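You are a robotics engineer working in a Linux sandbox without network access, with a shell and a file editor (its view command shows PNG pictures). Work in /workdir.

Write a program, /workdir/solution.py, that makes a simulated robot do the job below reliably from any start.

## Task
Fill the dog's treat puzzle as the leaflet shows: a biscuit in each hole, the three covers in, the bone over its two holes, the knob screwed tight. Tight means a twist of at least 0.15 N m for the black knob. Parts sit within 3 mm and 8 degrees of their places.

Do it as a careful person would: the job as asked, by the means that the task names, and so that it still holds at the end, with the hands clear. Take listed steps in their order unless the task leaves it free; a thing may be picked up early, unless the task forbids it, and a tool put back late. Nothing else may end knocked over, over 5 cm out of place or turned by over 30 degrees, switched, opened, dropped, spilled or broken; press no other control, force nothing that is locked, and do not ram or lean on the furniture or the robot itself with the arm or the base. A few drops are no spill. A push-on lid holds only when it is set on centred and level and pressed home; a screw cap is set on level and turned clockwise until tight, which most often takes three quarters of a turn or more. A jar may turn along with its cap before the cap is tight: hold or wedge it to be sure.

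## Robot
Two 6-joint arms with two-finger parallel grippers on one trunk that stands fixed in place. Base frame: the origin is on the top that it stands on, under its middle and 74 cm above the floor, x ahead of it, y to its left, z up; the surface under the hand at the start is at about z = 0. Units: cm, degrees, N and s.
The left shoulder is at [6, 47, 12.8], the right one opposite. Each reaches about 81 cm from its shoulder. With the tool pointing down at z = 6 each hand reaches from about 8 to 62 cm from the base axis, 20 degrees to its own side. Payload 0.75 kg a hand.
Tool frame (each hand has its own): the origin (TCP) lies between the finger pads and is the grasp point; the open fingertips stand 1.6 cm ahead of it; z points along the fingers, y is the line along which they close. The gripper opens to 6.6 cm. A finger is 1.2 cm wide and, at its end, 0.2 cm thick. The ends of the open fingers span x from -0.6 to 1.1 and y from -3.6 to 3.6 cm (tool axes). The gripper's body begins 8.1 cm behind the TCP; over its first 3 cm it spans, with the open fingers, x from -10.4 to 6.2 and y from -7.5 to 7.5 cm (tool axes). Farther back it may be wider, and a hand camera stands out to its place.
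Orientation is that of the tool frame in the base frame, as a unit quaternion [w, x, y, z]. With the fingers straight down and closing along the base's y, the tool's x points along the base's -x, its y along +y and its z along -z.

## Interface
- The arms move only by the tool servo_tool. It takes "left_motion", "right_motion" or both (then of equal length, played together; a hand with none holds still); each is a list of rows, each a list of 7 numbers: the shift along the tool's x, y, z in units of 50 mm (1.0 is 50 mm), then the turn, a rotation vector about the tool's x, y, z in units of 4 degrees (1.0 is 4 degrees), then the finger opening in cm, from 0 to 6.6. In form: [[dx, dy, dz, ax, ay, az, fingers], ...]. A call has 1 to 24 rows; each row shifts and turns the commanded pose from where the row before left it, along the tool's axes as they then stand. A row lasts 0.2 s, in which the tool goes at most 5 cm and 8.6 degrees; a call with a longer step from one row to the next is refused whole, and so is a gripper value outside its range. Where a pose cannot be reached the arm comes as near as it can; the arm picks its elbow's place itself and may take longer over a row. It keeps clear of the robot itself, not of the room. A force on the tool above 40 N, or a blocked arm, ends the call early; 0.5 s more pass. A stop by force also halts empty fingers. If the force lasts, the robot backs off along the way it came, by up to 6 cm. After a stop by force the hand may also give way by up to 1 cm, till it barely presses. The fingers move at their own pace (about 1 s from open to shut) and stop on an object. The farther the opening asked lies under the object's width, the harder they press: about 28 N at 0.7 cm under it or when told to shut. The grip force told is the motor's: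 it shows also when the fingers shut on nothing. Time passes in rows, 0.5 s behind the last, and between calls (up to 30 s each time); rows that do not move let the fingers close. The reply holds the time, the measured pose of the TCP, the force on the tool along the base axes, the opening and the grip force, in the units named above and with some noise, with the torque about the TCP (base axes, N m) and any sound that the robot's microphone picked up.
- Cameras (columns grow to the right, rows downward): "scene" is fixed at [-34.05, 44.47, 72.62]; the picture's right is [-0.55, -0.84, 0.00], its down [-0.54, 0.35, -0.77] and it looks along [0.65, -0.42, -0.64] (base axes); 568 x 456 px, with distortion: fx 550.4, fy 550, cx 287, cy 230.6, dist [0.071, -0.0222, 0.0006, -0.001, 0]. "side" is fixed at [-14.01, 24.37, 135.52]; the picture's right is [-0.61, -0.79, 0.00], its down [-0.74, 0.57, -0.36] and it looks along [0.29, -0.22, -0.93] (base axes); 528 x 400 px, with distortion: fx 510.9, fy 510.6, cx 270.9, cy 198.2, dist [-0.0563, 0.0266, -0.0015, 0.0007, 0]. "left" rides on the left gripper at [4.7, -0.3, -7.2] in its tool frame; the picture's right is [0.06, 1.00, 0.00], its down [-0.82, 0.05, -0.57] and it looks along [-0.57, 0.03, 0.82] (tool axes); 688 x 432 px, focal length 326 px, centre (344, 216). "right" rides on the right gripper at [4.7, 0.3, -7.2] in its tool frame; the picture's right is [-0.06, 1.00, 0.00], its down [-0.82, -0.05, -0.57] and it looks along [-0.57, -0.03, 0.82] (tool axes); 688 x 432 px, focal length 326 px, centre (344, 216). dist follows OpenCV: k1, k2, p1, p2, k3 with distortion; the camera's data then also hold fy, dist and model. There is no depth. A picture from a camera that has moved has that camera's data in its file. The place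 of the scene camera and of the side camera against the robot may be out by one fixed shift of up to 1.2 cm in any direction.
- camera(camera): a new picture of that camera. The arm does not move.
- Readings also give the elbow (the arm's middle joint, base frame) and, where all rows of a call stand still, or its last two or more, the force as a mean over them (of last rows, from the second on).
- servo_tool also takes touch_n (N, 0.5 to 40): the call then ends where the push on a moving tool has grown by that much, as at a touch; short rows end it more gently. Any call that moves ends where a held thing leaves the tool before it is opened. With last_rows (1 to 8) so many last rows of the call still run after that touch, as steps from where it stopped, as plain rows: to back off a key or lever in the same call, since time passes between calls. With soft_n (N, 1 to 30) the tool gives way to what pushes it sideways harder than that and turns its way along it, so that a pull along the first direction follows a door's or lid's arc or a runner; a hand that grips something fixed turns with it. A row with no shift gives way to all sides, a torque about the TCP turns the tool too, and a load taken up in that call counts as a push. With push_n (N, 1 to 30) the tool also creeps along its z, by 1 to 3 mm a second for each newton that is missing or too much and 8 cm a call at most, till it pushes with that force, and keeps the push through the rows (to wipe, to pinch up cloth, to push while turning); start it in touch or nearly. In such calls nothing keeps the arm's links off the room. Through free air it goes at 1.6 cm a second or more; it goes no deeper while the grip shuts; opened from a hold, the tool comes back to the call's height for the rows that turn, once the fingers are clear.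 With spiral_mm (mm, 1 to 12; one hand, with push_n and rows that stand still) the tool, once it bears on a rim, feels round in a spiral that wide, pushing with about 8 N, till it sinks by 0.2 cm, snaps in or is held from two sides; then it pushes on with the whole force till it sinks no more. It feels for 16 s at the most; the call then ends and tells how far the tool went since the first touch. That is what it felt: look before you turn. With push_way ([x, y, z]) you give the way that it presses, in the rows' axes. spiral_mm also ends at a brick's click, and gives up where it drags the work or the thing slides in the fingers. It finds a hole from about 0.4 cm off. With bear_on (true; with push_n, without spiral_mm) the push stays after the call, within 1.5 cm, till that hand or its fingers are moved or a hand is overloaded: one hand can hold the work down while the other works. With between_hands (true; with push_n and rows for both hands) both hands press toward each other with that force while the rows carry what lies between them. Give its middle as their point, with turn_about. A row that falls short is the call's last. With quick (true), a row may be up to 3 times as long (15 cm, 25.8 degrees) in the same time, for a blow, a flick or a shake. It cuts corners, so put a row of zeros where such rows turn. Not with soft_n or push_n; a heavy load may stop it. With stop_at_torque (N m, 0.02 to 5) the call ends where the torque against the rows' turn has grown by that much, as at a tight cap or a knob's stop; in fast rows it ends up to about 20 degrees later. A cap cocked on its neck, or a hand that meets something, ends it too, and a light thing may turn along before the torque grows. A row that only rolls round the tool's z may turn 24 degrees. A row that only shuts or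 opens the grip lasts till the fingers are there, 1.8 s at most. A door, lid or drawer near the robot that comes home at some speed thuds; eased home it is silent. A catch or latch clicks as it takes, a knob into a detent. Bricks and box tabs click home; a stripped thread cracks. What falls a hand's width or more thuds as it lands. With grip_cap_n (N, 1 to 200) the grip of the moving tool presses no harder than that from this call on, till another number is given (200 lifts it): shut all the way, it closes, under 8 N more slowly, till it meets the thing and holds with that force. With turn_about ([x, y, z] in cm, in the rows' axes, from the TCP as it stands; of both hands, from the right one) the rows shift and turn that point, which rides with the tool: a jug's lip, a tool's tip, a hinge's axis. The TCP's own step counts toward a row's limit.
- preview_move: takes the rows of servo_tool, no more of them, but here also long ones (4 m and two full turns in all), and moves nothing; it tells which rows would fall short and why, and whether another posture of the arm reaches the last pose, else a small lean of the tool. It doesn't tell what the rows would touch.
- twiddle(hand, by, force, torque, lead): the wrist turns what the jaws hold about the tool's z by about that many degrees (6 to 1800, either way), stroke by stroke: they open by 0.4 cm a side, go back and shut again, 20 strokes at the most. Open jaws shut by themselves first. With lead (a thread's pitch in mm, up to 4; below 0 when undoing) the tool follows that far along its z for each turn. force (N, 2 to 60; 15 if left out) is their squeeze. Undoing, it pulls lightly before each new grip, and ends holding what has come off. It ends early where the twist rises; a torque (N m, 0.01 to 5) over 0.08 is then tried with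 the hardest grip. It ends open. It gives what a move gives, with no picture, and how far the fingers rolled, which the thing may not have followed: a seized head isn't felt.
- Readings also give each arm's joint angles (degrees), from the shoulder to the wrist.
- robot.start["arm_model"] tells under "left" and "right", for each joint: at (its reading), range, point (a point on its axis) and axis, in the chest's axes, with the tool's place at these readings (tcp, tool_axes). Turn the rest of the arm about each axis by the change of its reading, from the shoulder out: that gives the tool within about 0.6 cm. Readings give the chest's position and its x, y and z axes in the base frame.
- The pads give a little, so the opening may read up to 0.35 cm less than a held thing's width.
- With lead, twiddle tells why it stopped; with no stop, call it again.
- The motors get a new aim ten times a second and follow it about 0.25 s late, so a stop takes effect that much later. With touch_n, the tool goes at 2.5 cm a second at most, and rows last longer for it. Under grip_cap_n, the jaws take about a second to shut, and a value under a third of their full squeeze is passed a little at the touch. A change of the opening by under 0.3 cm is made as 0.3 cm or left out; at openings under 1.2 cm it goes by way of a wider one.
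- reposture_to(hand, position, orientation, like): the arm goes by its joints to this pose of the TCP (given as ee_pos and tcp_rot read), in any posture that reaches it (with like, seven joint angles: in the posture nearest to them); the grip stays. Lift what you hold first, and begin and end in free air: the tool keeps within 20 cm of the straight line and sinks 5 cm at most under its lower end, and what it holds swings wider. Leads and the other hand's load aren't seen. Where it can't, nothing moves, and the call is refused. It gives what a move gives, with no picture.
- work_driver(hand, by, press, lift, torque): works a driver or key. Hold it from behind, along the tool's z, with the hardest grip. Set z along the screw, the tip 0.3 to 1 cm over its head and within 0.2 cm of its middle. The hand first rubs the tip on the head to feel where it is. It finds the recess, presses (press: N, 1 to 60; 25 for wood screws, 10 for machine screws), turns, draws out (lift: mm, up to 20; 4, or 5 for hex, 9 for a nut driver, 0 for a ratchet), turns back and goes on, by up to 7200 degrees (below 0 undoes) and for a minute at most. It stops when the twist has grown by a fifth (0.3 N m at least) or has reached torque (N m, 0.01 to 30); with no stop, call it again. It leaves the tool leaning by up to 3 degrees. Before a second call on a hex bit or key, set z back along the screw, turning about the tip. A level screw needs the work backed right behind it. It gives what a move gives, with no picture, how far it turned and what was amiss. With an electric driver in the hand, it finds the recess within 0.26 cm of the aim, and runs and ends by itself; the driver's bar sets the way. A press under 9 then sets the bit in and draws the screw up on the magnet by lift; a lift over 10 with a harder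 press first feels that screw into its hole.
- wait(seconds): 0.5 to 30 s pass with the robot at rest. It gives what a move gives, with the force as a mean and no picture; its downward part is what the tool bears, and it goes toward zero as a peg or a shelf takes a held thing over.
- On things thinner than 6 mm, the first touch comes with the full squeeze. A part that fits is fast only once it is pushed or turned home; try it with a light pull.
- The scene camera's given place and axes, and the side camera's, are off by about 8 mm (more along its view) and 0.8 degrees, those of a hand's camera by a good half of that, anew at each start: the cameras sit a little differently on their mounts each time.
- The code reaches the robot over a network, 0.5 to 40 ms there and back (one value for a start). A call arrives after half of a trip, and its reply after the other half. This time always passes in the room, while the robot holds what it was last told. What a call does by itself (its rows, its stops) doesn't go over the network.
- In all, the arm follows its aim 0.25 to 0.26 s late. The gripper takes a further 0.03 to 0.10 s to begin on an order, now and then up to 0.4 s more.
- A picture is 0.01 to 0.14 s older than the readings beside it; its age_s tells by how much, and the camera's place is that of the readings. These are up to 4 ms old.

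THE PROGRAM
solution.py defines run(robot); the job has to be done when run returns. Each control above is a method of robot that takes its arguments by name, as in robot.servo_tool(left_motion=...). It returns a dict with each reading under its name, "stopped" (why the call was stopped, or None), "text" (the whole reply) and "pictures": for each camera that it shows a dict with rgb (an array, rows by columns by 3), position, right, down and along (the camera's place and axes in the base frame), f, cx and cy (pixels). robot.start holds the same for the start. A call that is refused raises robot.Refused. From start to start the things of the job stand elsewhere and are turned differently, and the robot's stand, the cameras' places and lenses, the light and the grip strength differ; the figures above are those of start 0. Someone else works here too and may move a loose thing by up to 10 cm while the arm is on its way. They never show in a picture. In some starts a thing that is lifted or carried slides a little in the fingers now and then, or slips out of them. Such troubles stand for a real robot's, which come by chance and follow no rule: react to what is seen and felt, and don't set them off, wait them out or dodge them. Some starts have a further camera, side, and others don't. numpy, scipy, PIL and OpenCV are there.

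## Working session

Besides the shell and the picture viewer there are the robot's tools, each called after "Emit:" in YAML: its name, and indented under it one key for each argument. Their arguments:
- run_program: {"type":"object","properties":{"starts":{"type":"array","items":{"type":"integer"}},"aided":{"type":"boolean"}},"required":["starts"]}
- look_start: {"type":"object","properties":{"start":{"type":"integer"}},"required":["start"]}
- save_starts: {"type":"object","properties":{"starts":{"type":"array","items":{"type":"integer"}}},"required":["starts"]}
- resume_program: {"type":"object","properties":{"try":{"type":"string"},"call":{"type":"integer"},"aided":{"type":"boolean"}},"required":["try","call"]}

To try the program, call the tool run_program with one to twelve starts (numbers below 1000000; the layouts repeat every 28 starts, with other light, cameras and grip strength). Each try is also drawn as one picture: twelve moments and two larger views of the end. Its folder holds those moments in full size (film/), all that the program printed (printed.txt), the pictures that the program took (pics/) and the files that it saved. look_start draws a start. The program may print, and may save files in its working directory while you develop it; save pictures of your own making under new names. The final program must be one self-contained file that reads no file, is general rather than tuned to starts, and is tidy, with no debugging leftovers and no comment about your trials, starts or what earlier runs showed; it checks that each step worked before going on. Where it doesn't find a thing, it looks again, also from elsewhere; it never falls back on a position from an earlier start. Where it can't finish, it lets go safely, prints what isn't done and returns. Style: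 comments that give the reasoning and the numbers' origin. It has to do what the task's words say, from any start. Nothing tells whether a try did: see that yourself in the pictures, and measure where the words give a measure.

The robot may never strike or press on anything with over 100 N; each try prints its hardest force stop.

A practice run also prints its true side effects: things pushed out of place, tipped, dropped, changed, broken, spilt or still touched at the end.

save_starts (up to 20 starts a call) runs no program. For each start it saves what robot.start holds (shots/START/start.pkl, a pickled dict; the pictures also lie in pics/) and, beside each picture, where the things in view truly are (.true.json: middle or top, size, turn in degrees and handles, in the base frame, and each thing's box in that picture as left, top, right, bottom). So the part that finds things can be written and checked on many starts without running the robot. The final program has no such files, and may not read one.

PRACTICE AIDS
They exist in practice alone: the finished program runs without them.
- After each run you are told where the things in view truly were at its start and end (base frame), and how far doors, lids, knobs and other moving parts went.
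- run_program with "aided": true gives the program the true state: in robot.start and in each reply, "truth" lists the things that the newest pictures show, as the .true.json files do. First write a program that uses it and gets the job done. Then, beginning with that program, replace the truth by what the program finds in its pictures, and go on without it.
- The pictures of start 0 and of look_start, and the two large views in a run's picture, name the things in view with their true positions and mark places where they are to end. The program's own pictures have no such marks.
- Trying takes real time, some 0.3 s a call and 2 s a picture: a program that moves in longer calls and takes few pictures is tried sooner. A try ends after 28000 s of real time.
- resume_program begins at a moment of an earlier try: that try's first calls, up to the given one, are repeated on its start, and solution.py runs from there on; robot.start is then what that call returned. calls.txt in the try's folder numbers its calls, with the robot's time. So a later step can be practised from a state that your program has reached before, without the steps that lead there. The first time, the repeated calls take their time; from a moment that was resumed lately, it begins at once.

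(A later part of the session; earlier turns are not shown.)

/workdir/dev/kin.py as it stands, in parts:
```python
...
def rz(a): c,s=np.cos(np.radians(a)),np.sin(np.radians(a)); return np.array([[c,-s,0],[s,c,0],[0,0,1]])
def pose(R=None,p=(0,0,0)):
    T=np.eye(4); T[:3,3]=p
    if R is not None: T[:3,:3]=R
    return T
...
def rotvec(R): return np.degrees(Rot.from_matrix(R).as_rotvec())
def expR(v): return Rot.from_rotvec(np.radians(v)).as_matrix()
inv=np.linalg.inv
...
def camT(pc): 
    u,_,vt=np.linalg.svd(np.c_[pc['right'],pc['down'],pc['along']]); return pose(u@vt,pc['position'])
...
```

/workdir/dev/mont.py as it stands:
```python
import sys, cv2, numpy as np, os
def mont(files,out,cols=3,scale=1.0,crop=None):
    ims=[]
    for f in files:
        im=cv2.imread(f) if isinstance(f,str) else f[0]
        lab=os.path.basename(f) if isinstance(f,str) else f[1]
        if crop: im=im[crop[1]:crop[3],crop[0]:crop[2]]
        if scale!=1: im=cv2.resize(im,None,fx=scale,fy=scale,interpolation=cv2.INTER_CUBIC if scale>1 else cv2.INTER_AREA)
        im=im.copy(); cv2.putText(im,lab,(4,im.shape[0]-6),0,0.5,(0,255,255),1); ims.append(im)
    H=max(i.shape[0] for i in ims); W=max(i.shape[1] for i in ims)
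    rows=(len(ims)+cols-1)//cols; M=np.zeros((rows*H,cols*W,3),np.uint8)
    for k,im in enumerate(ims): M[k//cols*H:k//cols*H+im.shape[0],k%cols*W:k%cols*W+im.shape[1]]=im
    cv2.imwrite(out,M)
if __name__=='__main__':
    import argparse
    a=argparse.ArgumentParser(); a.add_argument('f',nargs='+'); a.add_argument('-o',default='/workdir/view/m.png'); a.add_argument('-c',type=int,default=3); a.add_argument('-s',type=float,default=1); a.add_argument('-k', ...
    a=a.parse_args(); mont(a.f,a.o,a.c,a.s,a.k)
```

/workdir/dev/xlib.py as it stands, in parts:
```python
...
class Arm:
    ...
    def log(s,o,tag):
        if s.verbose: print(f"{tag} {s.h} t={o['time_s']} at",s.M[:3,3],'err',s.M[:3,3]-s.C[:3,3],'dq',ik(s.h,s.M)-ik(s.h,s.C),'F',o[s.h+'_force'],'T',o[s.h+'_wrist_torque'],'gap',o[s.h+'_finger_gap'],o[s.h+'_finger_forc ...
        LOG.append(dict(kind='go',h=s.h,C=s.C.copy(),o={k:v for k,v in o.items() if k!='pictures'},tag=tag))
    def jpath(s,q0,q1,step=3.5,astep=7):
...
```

View /workdir/view/m1.png

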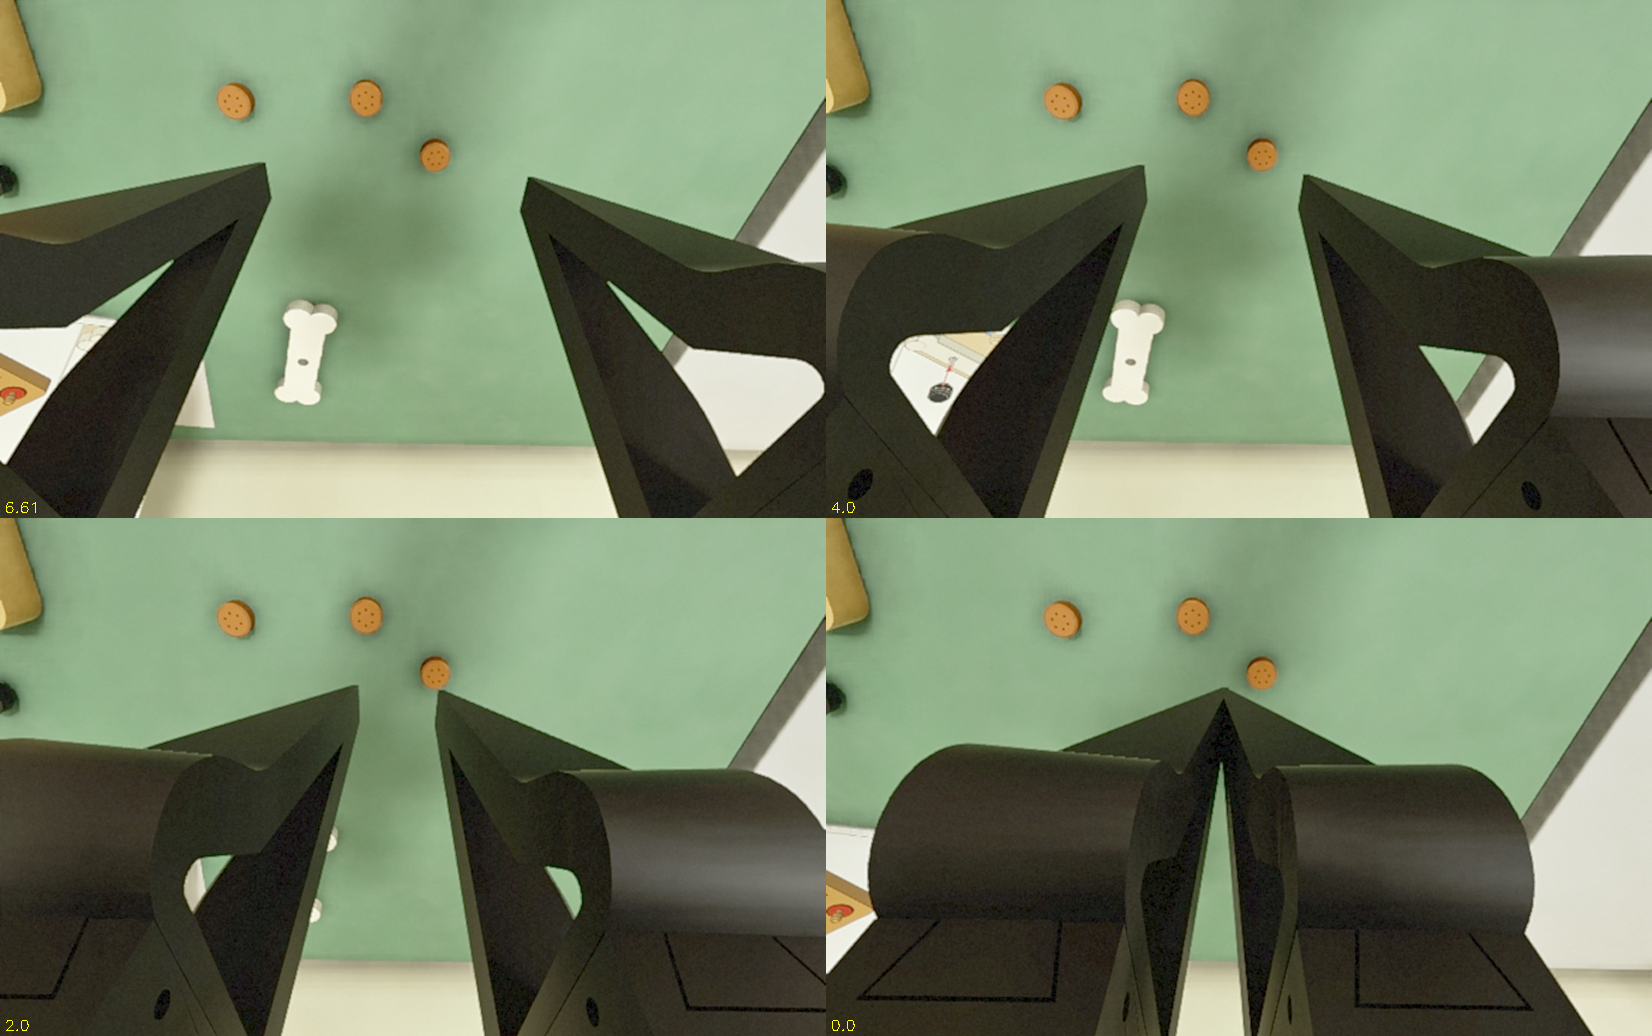

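```bash
cd /workdir; python3 - <<'E'
import sys,pickle,cv2,json; sys.path.insert(0,'dev')
from kin import *
# scatter of log-chromaticity for pixels in each thing's box (hand cams + fixed cams), raw and relative to the table
cols={'biscuit':(0,80,200),'round cover':(0,0,255),'square':(255,0,0),'triangle':(0,255,0),'bone':(255,255,255),'knob':(128,128,128),'board':(0,220,255)}
out=[]
for rel in (0,1):
  im=np.zeros((700,700,3),np.uint8)
  for s in range(40):
    st=pickle.load(open(f'shots/{s}/start.pkl','rb'))
    for c,pc in st['pictures'].items():
        rgb=cv2.GaussianBlur(pc['rgb'].astype(np.float32),(0,0),0.8); l=np.log(rgb+8); u=l[...,0]-l[...,1]; v=l[...,2]-l[...,1]
        tab=(u<-.15)&(v<-.1)&(rgb[...,1]>50); u0,v0=np.median(u[tab]),np.median(v[tab])
        if rel==0 and s<10: print(s,c,np.round([u0,v0],2),np.median(rgb[tab],0).round(),end=' | ')
        def put(uu,vv,col):
            x=np.clip(((uu-rel*(u0+.45))+1.5)*200,0,699).astype(int); y=np.clip((1.5-(vv-rel*(v0+.45)))*200,0,699).astype(int); im[y,x]=col
        idx=np.random.choice(tab.sum(),150); put(u[tab][idx],v[tab][idx],(0,110,0))
        for t in json.load(open(f'shots/{s}/pics/000_{c}.true.json'))['things']:
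            k=[k for k in cols if k in t['name']]
            if not k: continue
            x0,y0,x1,y1=t['box']; w=x1-x0;h=y1-y0
            if w<12 or h<12: continue
            xs=(x0+w*np.random.uniform(.25,.75,25)).astype(int).clip(0,rgb.shape[1]-1); ys=(y0+h*np.random.uniform(.25,.75,25)).astype(int).clip(0,rgb.shape[0]-1)
            ok=(rgb[ys,xs].max(1)>45)|(k[0]=='knob')
            put(u[ys,xs][ok],v[ys,xs][ok],cols[k[0]])
  for g in np.arange(-1.5,2.01,.5):
      x=int((g+1.5)*200); im[::6,min(x,699)]=90; im[min(x,699),::6]=90; cv2.putText(im,f'{g}',(x,695),0,.4,(255,255,255)); cv2.putText(im,f'{1.5-x/200}',(0,x),0,.4,(255,255,255))
  out.append(im)
cv2.imwrite('view/m1.png',np.hstack(out))
E
```

```text
0 scene [-0.39 -0.43] [ 69. 107.  67.] | 0 right [-0.41 -0.43] [ 76. 118.  74.] | Traceback (most recent call last):
  File "<stdin>", line 20, in <module>
KeyError: 'box'
```

View /workdir/view/m1.png

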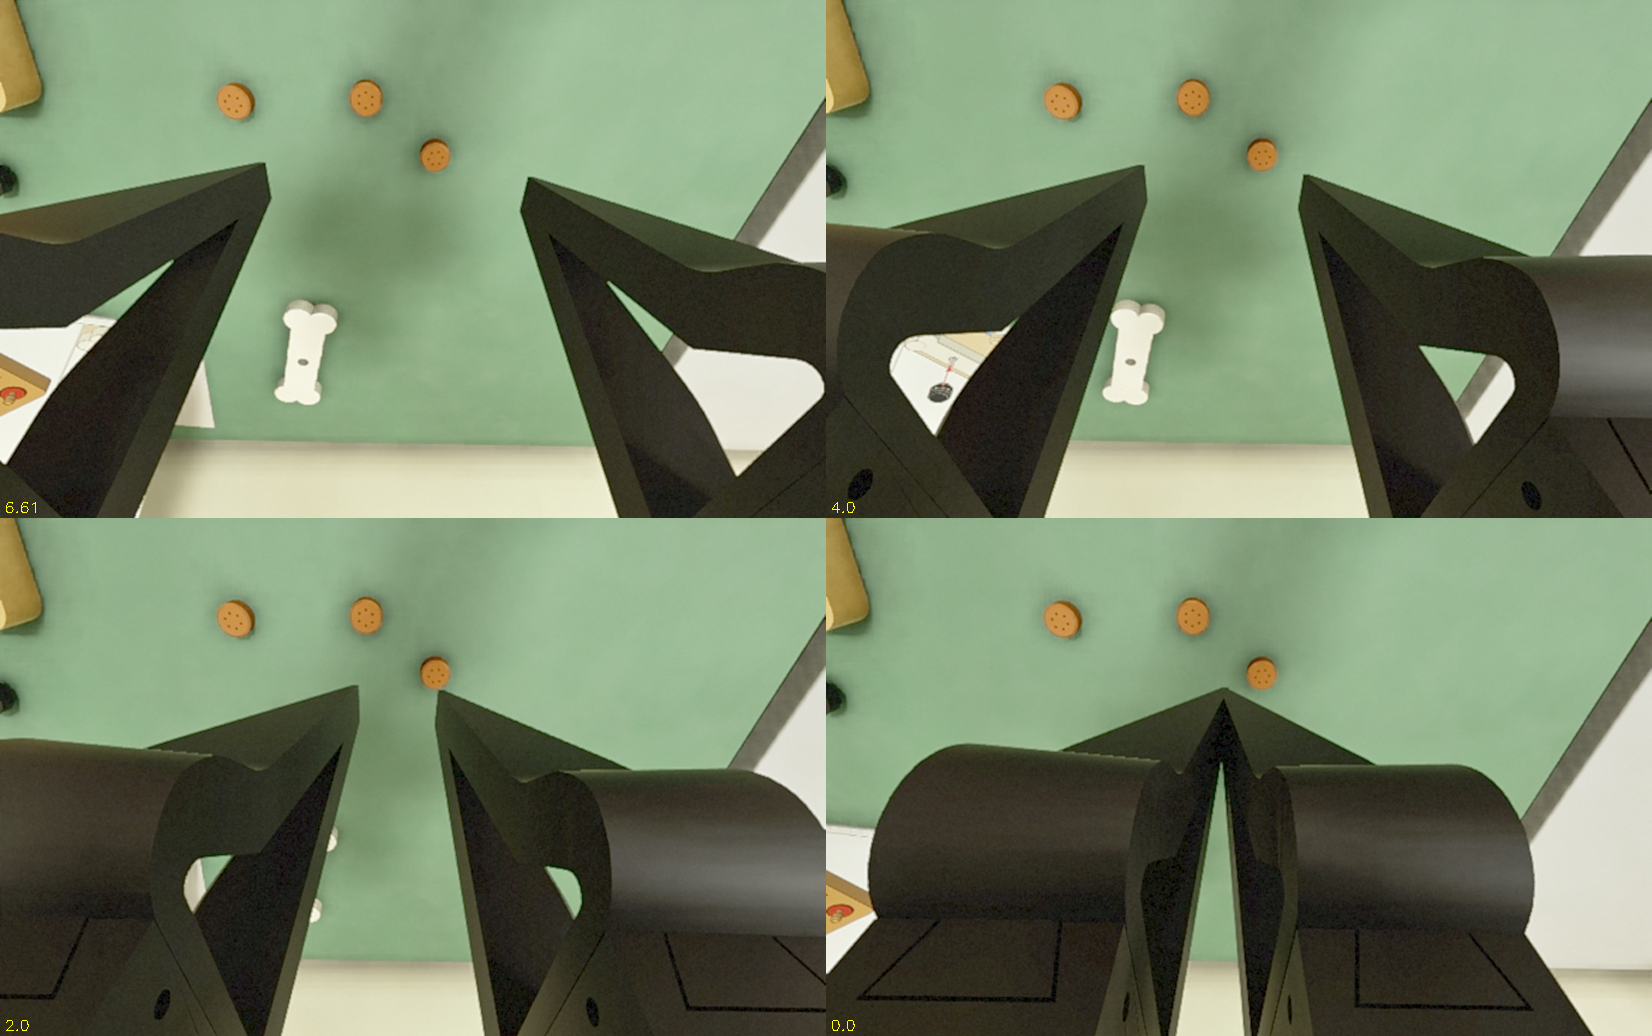

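```bash
cd /workdir; cat > dev/colstat.py <<'E'
import sys,pickle,cv2,json; sys.path.insert(0,'dev')
from kin import *
cols={'biscuit':(0,80,200),'round cover':(0,0,255),'square':(255,0,0),'triangle':(0,255,0),'bone':(255,255,255),'knob':(128,128,128),'board':(0,220,255)}
out=[]; T=[]
for rel in (0,1):
  im=np.zeros((700,700,3),np.uint8)
  for s in range(40):
    st=pickle.load(open(f'shots/{s}/start.pkl','rb'))
    for c,pc in st['pictures'].items():
        rgb=cv2.GaussianBlur(pc['rgb'].astype(np.float32),(0,0),0.8); l=np.log(rgb+8); u=l[...,0]-l[...,1]; v=l[...,2]-l[...,1]
        tab=(u<-.15)&(v<-.1)&(rgb[...,1]>50); u0,v0=np.median(u[tab]),np.median(v[tab])
        if rel==0: T.append([u0,v0,np.median(rgb[tab][:,1])])
        def put(uu,vv,col):
            x=np.clip(((uu-rel*(u0+.45))+1.5)*200,0,699).astype(int); y=np.clip((1.5-(vv-rel*(v0+.45)))*200,0,699).astype(int); im[y,x]=col
        idx=np.random.choice(tab.sum(),150); put(u[tab][idx],v[tab][idx],(0,110,0))
        for t in json.load(open(f'shots/{s}/pics/000_{c}.true.json'))['things']:
            k=[k for k in cols if k in t['name']]
            if not k or 'box' not in t: continue
            x0,y0,x1,y1=t['box']; w=x1-x0;h=y1-y0
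            if w<12 or h<12: continue
            xs=(x0+w*np.random.uniform(.25,.75,25)).astype(int).clip(0,rgb.shape[1]-1); ys=(y0+h*np.random.uniform(.25,.75,25)).astype(int).clip(0,rgb.shape[0]-1)
            ok=(rgb[ys,xs].max(1)>45)|(k[0]=='knob')
            put(u[ys,xs][ok],v[ys,xs][ok],cols[k[0]])
  for g in np.arange(-1.5,2.01,.5):
      x=int((g+1.5)*200); im[::6,min(x,699)]=90; im[min(x,699),::6]=90; cv2.putText(im,f'{g}',(x,695),0,.4,(255,255,255)); cv2.putText(im,f'{1.5-x/200}',(0,x),0,.4,(255,255,255))
  out.append(im)
cv2.imwrite('view/m1.png',np.hstack(out)); print(np.percentile(T,[0,5,50,95,100],axis=0))
E
python3 dev/colstat.py
```

```text
[[ -0.41  -0.6   95.55]
 [ -0.36  -0.54 102.77]
 [ -0.28  -0.46 127.15]
 [ -0.22  -0.35 155.45]
 [ -0.17  -0.3  169.97]]
```

View /workdir/view/m1.png

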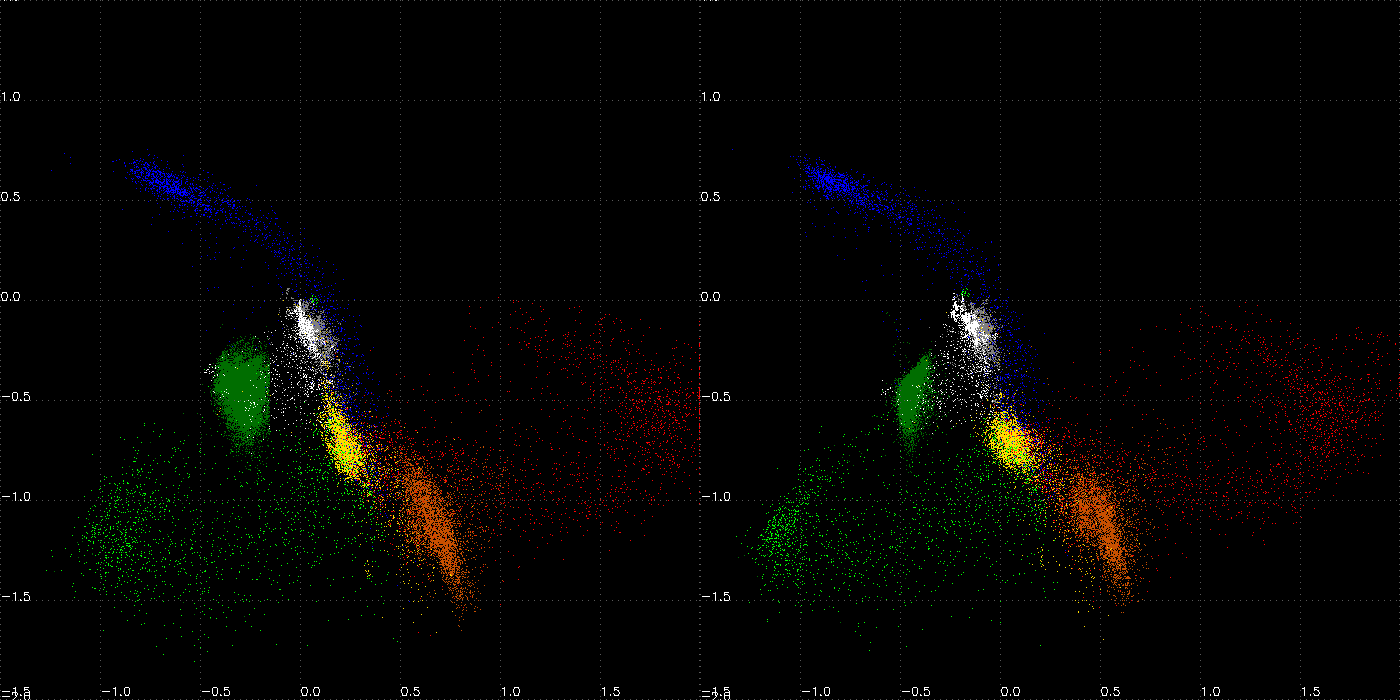

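```bash
cd /workdir
cat > dev/vis.py <<'E'
import sys; sys.path.insert(0,'/workdir/dev')
from kin import *
import cv2
def apply(T,P): return np.asarray(P)@T[:3,:3].T+T[:3,3]
def nudge(T,v): return T@pose(expR(v[3:6]),v[:3])
def between(A,B):
    D=inv(A)@B; return np.r_[D[:3,3],rotvec(D[:3,:3])]
def ramp(x,a,b): return np.clip((x-a)/(b-a),0,1)
class View:
    def __init__(s,pc,T=None):
        s.rgb=cv2.GaussianBlur(pc['rgb'].astype(np.float32),(0,0),0.7); s.T=camT(pc) if T is None else T
        s.f=pc['f']; s.c=np.array([pc['cx']-.5,pc['cy']-.5]); s.h,s.w=s.rgb.shape[:2]
        s.free=np.ones((s.h,s.w),np.float32)
        l=np.log(s.rgb+8); u=l[...,0]-l[...,1]; v=l[...,2]-l[...,1]; m=s.rgb.max(2); s.m=m
        s.maps=dict(dark=-np.log(s.rgb[...,0]*.5+s.rgb[...,1]*.5+15)*1.2,
            wood=ramp(u,-.15,.12)*ramp(-v,.25,.45),
            biscuit=ramp(u,.05,.5)*ramp(-v,.2,.45)*ramp(-u,-1.4,-1.0),
            red=ramp(u,.6,1.1)*ramp(v+u*.8,0,.4), blue=ramp(v-u*.5,.1,.55), green=ramp(-u-.25*v,.55,.95),
            white=ramp(v-.4*abs(u),-.5,-.3)*ramp(m,90,170), black=ramp(-m,-75,-30))
    def px(s,Q): return Q[...,:2]/Q[...,2:]*s.f+s.c
    def project(s,P): return s.px(apply(inv(s.T),P))
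def sample(im,uv):
    uv=uv.astype(np.float32); return cv2.remap(im,uv[...,0],uv[...,1],cv2.INTER_LINEAR,borderMode=cv2.BORDER_CONSTANT,borderValue=0)
def ring(r,z,n=32,c=(0,0),ry=None,a0=0):
    a=np.linspace(0,2*np.pi,n,endpoint=False); P=np.c_[r*np.cos(a),(ry or r)*np.sin(a),np.full(n,z)]@rz(a0).T; P[:,:2]+=c; return P
def spread(loop,n):
    """n points evenly along a closed loop, with tangents"""
    nx=np.roll(loop,-1,0); d=np.linalg.norm(nx-loop,axis=1); cs=np.r_[0,np.cumsum(d)]; t=(np.arange(n)+.5)/n*cs[-1]; i=np.searchsorted(cs,t)-1
    D=(nx-loop)[i]/d[i,None]; return loop[i]+D*(t-cs[i])[:,None],D
def normals(view,Tc,P,D):
    Q=apply(Tc,P); uv=view.px(Q); t=view.px(Q+0.01*D@Tc[:3,:3].T)-uv; t/=np.linalg.norm(t,axis=1,keepdims=True)+1e-12
    return Q,uv,np.c_[-t[:,1],t[:,0]]      # loops that run anticlockwise seen from the camera: outward
def search(view,ch,uv,n,reach,floor=0.22):
    """offset of the edge along n, strength"""
    s=np.arange(-reach-2,reach+2.01,.5); t=np.c_[n[:,1],-n[:,0]]
    G=uv[:,None]+s[None,:,None]*n[:,None]
    m=sum(sample(view.maps[ch],G+k*t[:,None]) for k in (-1,0,1))/3; c=sum(sample(view.rgb,G+k*t[:,None]) for k in (-1,0,1))/3
    fr=sample(view.free,G)
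    drop=(m[:,:-6]-m[:,6:])*((fr[:,:-6]>.99)&(fr[:,6:]>.99)); so=s[3:-3]
    k=np.argmax(np.minimum(drop,.9)*np.exp(-.5*(so/(reach*.9))**2)+.02*drop,axis=1); r=np.arange(len(uv)); st=drop[r,k]
    g=np.linalg.norm(c[:,2:]-c[:,:-2],axis=2); g=np.pad(g,((0,0),(3,3)),mode='edge')   # g[:,j] at s[j-2]
    j=k+5; win=np.stack([g[r,np.clip(j+d,1,g.shape[1]-2)] for d in range(-3,4)],1); j=np.clip(j+np.argmax(win,1)-3,1,g.shape[1]-2)
    a,b,cc=g[r,j-1],g[r,j],g[r,j+1]; sub=np.clip(.5*(a-cc)/np.minimum(a-2*b+cc,-1e-6),-.5,.5)
    seen=fr[:,len(s)//2-3:len(s)//2+4].min(1)>.99
    return s[0]+(j-2+sub)*.5, (st>floor)&seen, seen
def measure(view,Tc,edges,reach):
    out=[]
    for ch,P,D,*tag in edges:
        if not len(P): continue
        Q,uv,n=normals(view,Tc,P,D); ok=(Q[:,2]>1)&(uv[:,0]>2)&(uv[:,0]<view.w-3)&(uv[:,1]>2)&(uv[:,1]<view.h-3)
        if not ok.any(): continue
        off,hit,seen=search(view,ch,uv[ok],n[ok],reach)
        out.append((P[ok][seen],n[ok][seen],(uv[ok]+off[:,None]*n[ok])[seen],hit[seen],np.flatnonzero(ok)[seen],np.full(seen.sum(),tag[0] if tag else 0)))
    if not out: return None
    return [np.concatenate(x) for x in zip(*out)]
def jac(view,Tc,P,n):
    Q=apply(Tc,P); g=np.c_[n,-(n*Q[:,:2]).sum(1)/Q[:,2]]*(view.f/Q[:,2:]); g=g@Tc[:3,:3]
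    return np.c_[g,np.cross(P,g)*np.pi/180]
def fit(view,model,T0,sig,reaches=(12,8,5,3,2),start=None):
    Ci=inv(view.T); T=T0 if start is None else start; W0=np.diag(1/np.array(sig,float)**2); H=W0; q=0; cnt=0
    for reach in reaches:
        Tc=Ci@T; m=measure(view,Tc,model(view,Tc),reach)
        if m is None or m[3].sum()<8: return dict(T=T,score=0,n=0,H=W0*0)
        P,n,uv,hit=m[:4]; P,n,uv=P[hit],n[hit],uv[hit]
        for c in (reach*.5,reach*.3,max(.7,reach*.2)):
            Tc=Ci@T; r=((uv-view.px(apply(Tc,P)))*n).sum(1); J=jac(view,Tc,P,n); w=1/(1+(r/c)**2)**2/max(c,1.5)**2
            H=J.T@(J*w[:,None]); T=nudge(T,np.linalg.solve(H+W0,J.T@(w*r)-W0@between(T0,T)))
    good=(abs(r)<1.2).sum(); return dict(T=T,score=good/len(hit),n=good,H=H,rms=np.sqrt(np.mean(r[abs(r)<1.2]**2)))
def draw(view,T,model,scale=1,reach=2):
    im=cv2.resize(view.rgb[...,::-1].astype(np.uint8),None,fx=scale,fy=scale,interpolation=cv2.INTER_CUBIC); Tc=inv(view.T)@T; m=measure(view,Tc,model(view,Tc),reach)
    if m is not None:
        uv=view.px(apply(Tc,m[0])); r=((m[2]-uv)*m[1]).sum(1)
        for p,h,e in zip(uv,m[3],r): cv2.circle(im,tuple(int(x) for x in np.round(((p+.5)*scale-.5)*8)),7,(255,255,0) if h and abs(e)<1.2 else (255,0,255),-1,cv2.LINE_AA,3)
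    return im
def hull(view,Tc,pts):
    Q=apply(Tc,pts); Q[:,2]=np.maximum(Q[:,2],.5); uv=(Q[:,:2]/Q[:,2:]*view.f+view.c).astype(np.float32); i=cv2.convexHull(uv,clockwise=True,returnPoints=False)[:,0]; return i,uv[i]
E
cat > dev/boardba.py <<'E'
from vis import *
from scipy.optimize import least_squares
G=dict(cr=2.0,hx=4.8,hy=5.0,hr=1.5,hz=.1,rx=-9.2,ry=-4.3,rr=2.7,sx=0,sy=-4.3,sh=2.5,tx=9.2,ty=-5,ta=2.0,tb=3.3,rz=.1,depth=.7,ir=1.5,
  px=11,py=5,pw=.62,pl=.6,t1x=.4,t1y=1.4,t2x=1.0,t2y=.8,tw=.28,tl=.33,pa=15,thick=3.2,ec=0.0)
def tri(a,b,z,c=(0,0)):
    P=[]
    for k in range(3):
        w=(2*a-b)/np.sqrt(3)   # half length of the cut corner
        P+=[rz(120*k)@[w,b,z],rz(120*k)@[-w,b,z]]
    P=np.array(P); P[:,:2]+=c; return P
def sq(h,z,c=(0,0)): return np.array([[c[0]+h*x,c[1]+h*y,z] for x,y in ((1,1),(-1,1),(-1,-1),(1,-1))])
def rrect(g,z,e=0):
    P=[]
    for k,(x,y) in enumerate(((1,1),(-1,1),(-1,-1),(1,-1))):
        a=np.radians(np.linspace(0,90,7)+90*k); P.append(np.c_[x*(14.5-g['cr'])+(g['cr']-e)*np.cos(a),y*(9.5-g['cr'])+(g['cr']-e)*np.sin(a),np.full(7,z)])
    return np.vstack(P)
def curves(g):
    E=[]
    for s in (-1,1): E.append(('dark',*spread(ring(g['hr'],-g['hz'],96,(s*g['hx'],g['hy'])),28)))
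    cs=[(g['rx'],g['ry']),(g['sx'],g['sy']),(g['tx'],g['ty'])]
    for c in cs: E.append(('dark',*spread(ring(g['ir'],-g['depth'],96,c),28)))
    E.append(('dark',*spread(ring(g['rr'],-g['rz'],96,cs[0]),32))); E.append(('dark',*spread(sq(g['sh'],-g['rz'],cs[1]),32))); E.append(('dark',*spread(tri(g['ta'],g['tb'],-g['rz'],cs[2]),33)))
    for s in (-1,1):
        R=pose(rz(g.get('pa%d'%s,g['pa'])),[g.get('px%d'%s,s*g['px']),g.get('py%d'%s,g['py']),0])
        E.append(('dark',*spread(apply(R,ring(g['pw'],0,48,ry=g['pl'])),12)))
        for x,y in ((g['t1x'],g['t1y']),(-g['t1x'],g['t1y']),(g['t2x'],g['t2y']),(-g['t2x'],g['t2y'])): E.append(('dark',*spread(apply(R,ring(g['tw'],0,48,(x,y),ry=g['tl'])),6)))
    E.append(('wood',*spread(rrect(g,-g['ec']),110))); E.append(('wood',*spread(rrect(g,-g['thick']),70)))
    return [(*e,i) for i,e in enumerate(E)]
def mk(g,paws=True):
    E=curves(g)
    def model(view,Tc):
        eye=inv(Tc)[:3,3]; out=[]
        for ch,P,D,i in E:
            if not paws and 8<=i<18: continue
            N=np.c_[D[:,1],-D[:,0],0*D[:,0]]; face=((eye-P)*N).sum(1); P=P.copy()
            if i==18: P[face>0]=np.nan
            if i==19: P[face<2]=np.nan
            if 2<=i<5: P[np.linalg.norm((eye-P)[:,:2],axis=1)>1.2*eye[2]]=np.nan
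            out.append((ch,P,D,i))
        return out
    return model
def fingers_dark(view):
    d=(view.m<48).astype(np.uint8); d=cv2.morphologyEx(d,cv2.MORPH_OPEN,np.ones((3,3))); n,lab,st,_=cv2.connectedComponentsWithStats(d)
    big=np.isin(lab,[i for i in range(1,n) if st[i,4]>6000]); view.free=1-cv2.dilate(big.astype(np.uint8),np.ones((7,7))).astype(np.float32)
E
cat > dev/t1.py <<'E'
from boardba import *
import pickle,time,json
from mont import mont
G['pa-1']=15;G['pa1']=-15
def board_truth(s):
    t=[t for t in json.load(open(f'/workdir/shots/{s}/pics/000_scene.true.json'))['things'] if 'board' in t['name']][0]; return pose(rz(t['yaw']),[*t['centre'][:2],3.2])
model=mk(G,False); data=[]; rng=np.random.default_rng(0); ims=[]
t0=time.time()
for s in (0,1,2,10,13,15):
    L=pickle.load(open(f'/workdir/runs/005_start{s}/log.pkl','rb')); B=board_truth(s)
    for h in ('left','right'):
        prev=np.eye(4)
        for k,e in enumerate(L):
            if e['kind']!='pic' or e['h']!=h or not e['tag'].startswith(('board','hyst')): continue
            v=View(e['o']['pictures'][h]); fingers_dark(v); best=None
            for i in range(25):
                d=prev@pose(expR(rng.normal(0,2.5,3)*(i>0)))
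                st=v.T@d@inv(v.T)@B
                r=fit(v,model,st,[3,3,3,8,8,8],(24,16,10,6,4,3,2))
                if best is None or r['n']>best['n']: best=r
                if best['score']>.5 and i>=1: break
            if best['score']>.4: prev=inv(v.T)@best['T']@inv(B)@v.T
            data.append(dict(s=s,h=h,k=k,Tc=inv(v.T)@best['T'],score=best['score'],n=best['n'],B=B))
            if s==1 and len(ims)<4 and k%5==0: ims.append((draw(v,best['T'],mk(G)),f"{best['score']:.2f}"))
    print(s,np.array([d['score'] for d in data if d['s']==s]).round(1)[::3],time.time()-t0)
pickle.dump(data,open('/workdir/dev/bfit0.pkl','wb')); mont(ims,'/workdir/view/m1.png',2)
E
cd dev; python3 t1.py 2>&1 | tail -20
```

```text
0 [0.8 0.9 0.9 0.9 0.8 0.8 0.8 0.8 0.9 0.7 0.8 0.8 0.8 0.8 0.9 0.8 0.9 0.8] 4.623460292816162
1 [0.9 0.8 0.8 0.8 0.8 0.8 0.7 0.7 0.9 0.8 0.7 0.7 0.7 0.8 0.9 0.9 0.8 0.8] 9.089966535568237
2 [0.8 0.8 0.9 0.8 0.8 0.8 0.7 0.7 0.9 0.7 0.7 0.8 1.  0.8 0.8 0.8 0.9 0.8] 13.792585372924805
10 [0.8 0.8 0.9 0.7 0.7 0.7 0.8 0.9 0.8 0.8 0.7 0.8 0.7 0.8 0.9 0.8 0.3 0.8] 20.669679164886475
13 [0.7 0.9 0.8 0.8 0.9 0.7 0.8 0.9 0.8 0.7 0.7 0.7 0.7 0.7 0.7 0.8 0.7 0.6] 26.0452241897583
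15 [0.8 0.9 1.  0.9 0.8 0.9 0.9 0.8 0.9 0.7 0.8 0.8 0.7 0.7 0.7 0.7 0.7 0.7] 30.952509880065918
```

```bash
cd /workdir/dev; cat > t2.py <<'E'
from boardba import *
import pickle,time,json
from mont import mont
G.update({'pa-1':15,'pa1':-15,'px-1':-11.3,'px1':11.3,'py-1':5,'py1':5}); [G.pop(k) for k in ()]
data=[d for d in pickle.load(open('bfit0.pkl','rb')) if d['score']>.55]
Ls={s:pickle.load(open(f'/workdir/runs/005_start{s}/log.pkl','rb')) for s in (0,1,2,10,13,15)}
data=[d for d in data if Ls[d['s']][d['k']]['tag']=='board'][::2]
def getv(d):
    v=View(Ls[d['s']][d['k']]['o']['pictures'][d['h']],np.eye(4)); fingers_dark(v); return v
# mean rectified picture
acc=0;wt=0
x,y=np.meshgrid(np.arange(-15,15,.025)+.0125,np.arange(10,-10,-.025)-.0125); P=np.stack([x,y,0*x],-1)
for d in data:
    v=getv(d); uv=v.px(apply(d['Tc'],P)); w=sample(v.free,uv)/apply(d['Tc'],P)[...,2]**3; acc=acc+sample(v.rgb,uv)*w[...,None]; wt=wt+w
R=(acc/wt[...,None]).astype(np.uint8)[...,::-1].copy()
for x in range(-15,16): R[::4,min(int((x+15)*40),1199)]=(255,0,0) if x%5==0 else (200,200,200)
for y in range(-10,11): R[min(int((10-y)*40),799),::4]=(255,0,0) if y%5==0 else (200,200,200)
cv2.imwrite('/workdir/view/m1.png',R)
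E
python3 t2.py
```

```text
(no output)
```

View /workdir/view/m1.png

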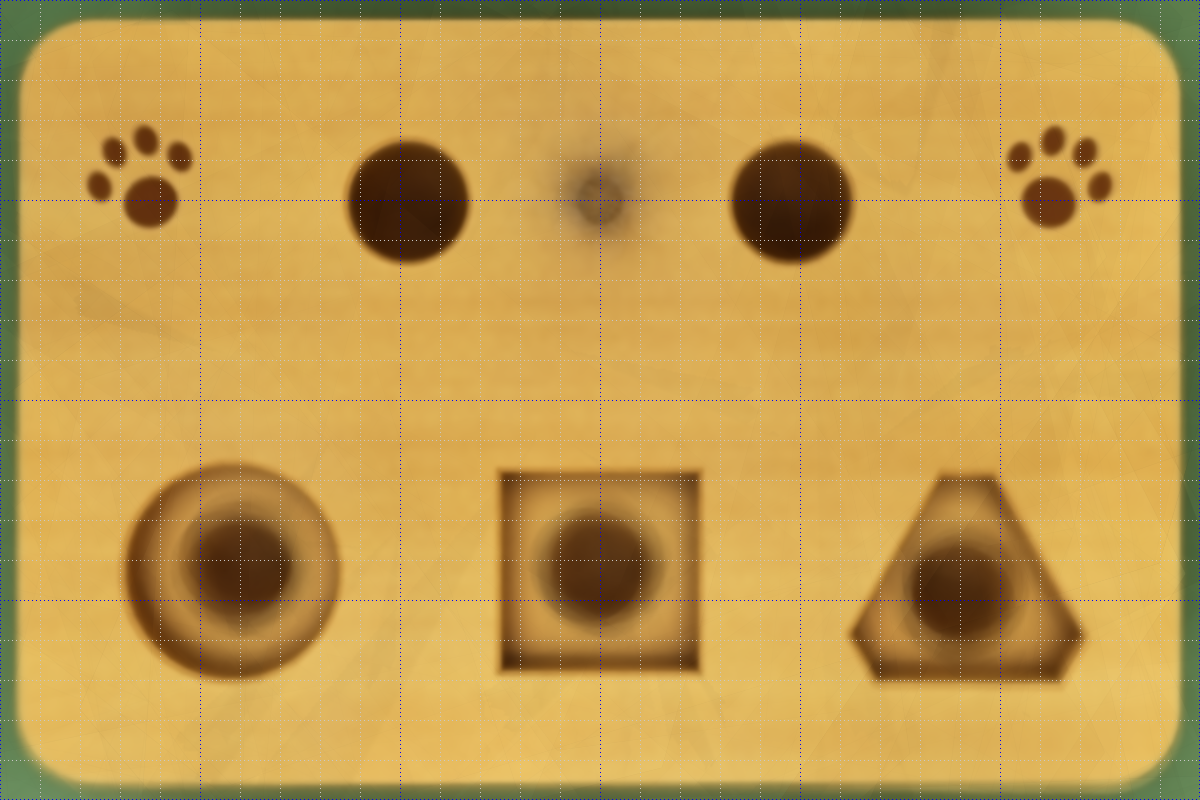

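```bash
cd /workdir/dev; cat > t3.py <<'E'
from boardba import *
import pickle,time,json
from mont import mont
G.update({'pa-1':20,'pa1':-20,'px-1':-11.2,'px1':11.2,'py-1':4.95,'py1':4.95,'pw':.7,'pl':.62,'t1x':.42,'t1y':1.48,'t2x':1.07,'t2y':.82,'tw':.3,'tl':.38})
data=[d for d in pickle.load(open('bfit0.pkl','rb')) if d['score']>.55]
Ls={s:pickle.load(open(f'/workdir/runs/005_start{s}/log.pkl','rb')) for s in (0,1,2,10,13,15)}
data=[d for d in data if Ls[d['s']][d['k']]['tag']=='board'][::2]
def getv(d):
    v=View(Ls[d['s']][d['k']]['o']['pictures'][d['h']],np.eye(4)); fingers_dark(v); return v
keys=[k for k in G if k not in ('px','py','pa')]
for it in range(4):
    E0=curves(G); dE={}
    off=np.cumsum([0]+[len(e[1]) for e in E0]); P0=np.vstack([e[1] for e in E0])
    dP=np.stack([(np.vstack([e[1] for e in curves({**G,k:G[k]+1e-4})])-P0)/1e-4 for k in keys],-1)
    A=np.eye(len(keys))*10; b=np.zeros(len(keys)); model=mk(G); R=[];Tg=[]
    for d in data:
        v=getv(d); r=fit(v,model,d['Tc'],[3,3,3,8,8,8],(3,2)); d['Tc']=Tc=r['T']
        P,n,uv,hit,idx,tag=measure(v,Tc,model(v,Tc),2); P,n,uv,idx,tag=P[hit],n[hit],uv[hit],idx[hit],tag[hit]
        e=((uv-v.px(apply(Tc,P)))*n).sum(1); J=jac(v,Tc,P,n); Jg=np.einsum('ni,nik->nk',J[:,:3],dP[off[tag]+idx]); w=1/(1+(e/.8)**2)**2
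        H=J.T@(J*w[:,None])+1e-3*np.eye(6); K=Jg.T@(J*w[:,None]); A+=Jg.T@(Jg*w[:,None])-K@inv(H)@K.T; b+=Jg.T@(w*e)-K@inv(H)@(J.T@(w*e)); R.append(e); Tg.append(tag)
    x=np.linalg.solve(A,b); R=np.concatenate(R); Tg=np.concatenate(Tg)
    for k,dx in zip(keys,x): G[k]+=dx
    print(np.median(abs(R)),np.array([np.median(abs(R[Tg==i])) for i in range(20)]))
print({k:round(float(G[k]),3) for k in keys}); pickle.dump(G,open('G.pkl','wb'))
E
python3 t3.py 2>&1 | tail
```

```text
0.35098588466227026 [0.36 0.35 0.35 0.37 0.89 0.33 0.32 1.38 0.21 0.22 0.23 0.27 0.28 0.23 0.26 0.29 0.28 0.3  0.25 0.39]
0.19481174647547347 [0.16 0.19 0.16 0.2  0.42 0.21 0.25 0.63 0.12 0.14 0.14 0.14 0.14 0.15 0.19 0.18 0.2  0.16 0.13 0.17]
0.13154709338930806 [0.13 0.14 0.11 0.12 0.18 0.17 0.22 0.33 0.12 0.14 0.13 0.13 0.14 0.14 0.17 0.18 0.17 0.17 0.08 0.06]
0.11681295558666879 [0.12 0.13 0.11 0.11 0.12 0.16 0.18 0.27 0.12 0.13 0.14 0.13 0.14 0.14 0.16 0.18 0.16 0.17 0.07 0.06]
{'cr': 1.811, 'hx': 4.794, 'hy': 4.99, 'hr': 1.489, 'hz': 0.148, 'rx': -9.19, 'ry': -4.195, 'rr': 2.682, 'sx': -0.0, 'sy': -4.197, 'sh': 2.478, 'tx': 9.188, 'ty': -4.799, 'ta': 2.076, 'tb': 3.034, 'rz': 0.175, 'depth': 0.827, 'ir': 1.48, 'pw': 0.675, 'pl': 0.619, 't1x': 0.424, 't1y': 1.473, 't2x': 1.073, 't2y': 0.807, 'tw': 0.282, 'tl': 0.368, 'thick': 3.208, 'ec': 0.015, 'pa-1': 20.003, 'pa1': -20.005, 'px-1': -11.19, 'px1': 11.189, 'py-1': 4.955, 'py1': 4.952}
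```

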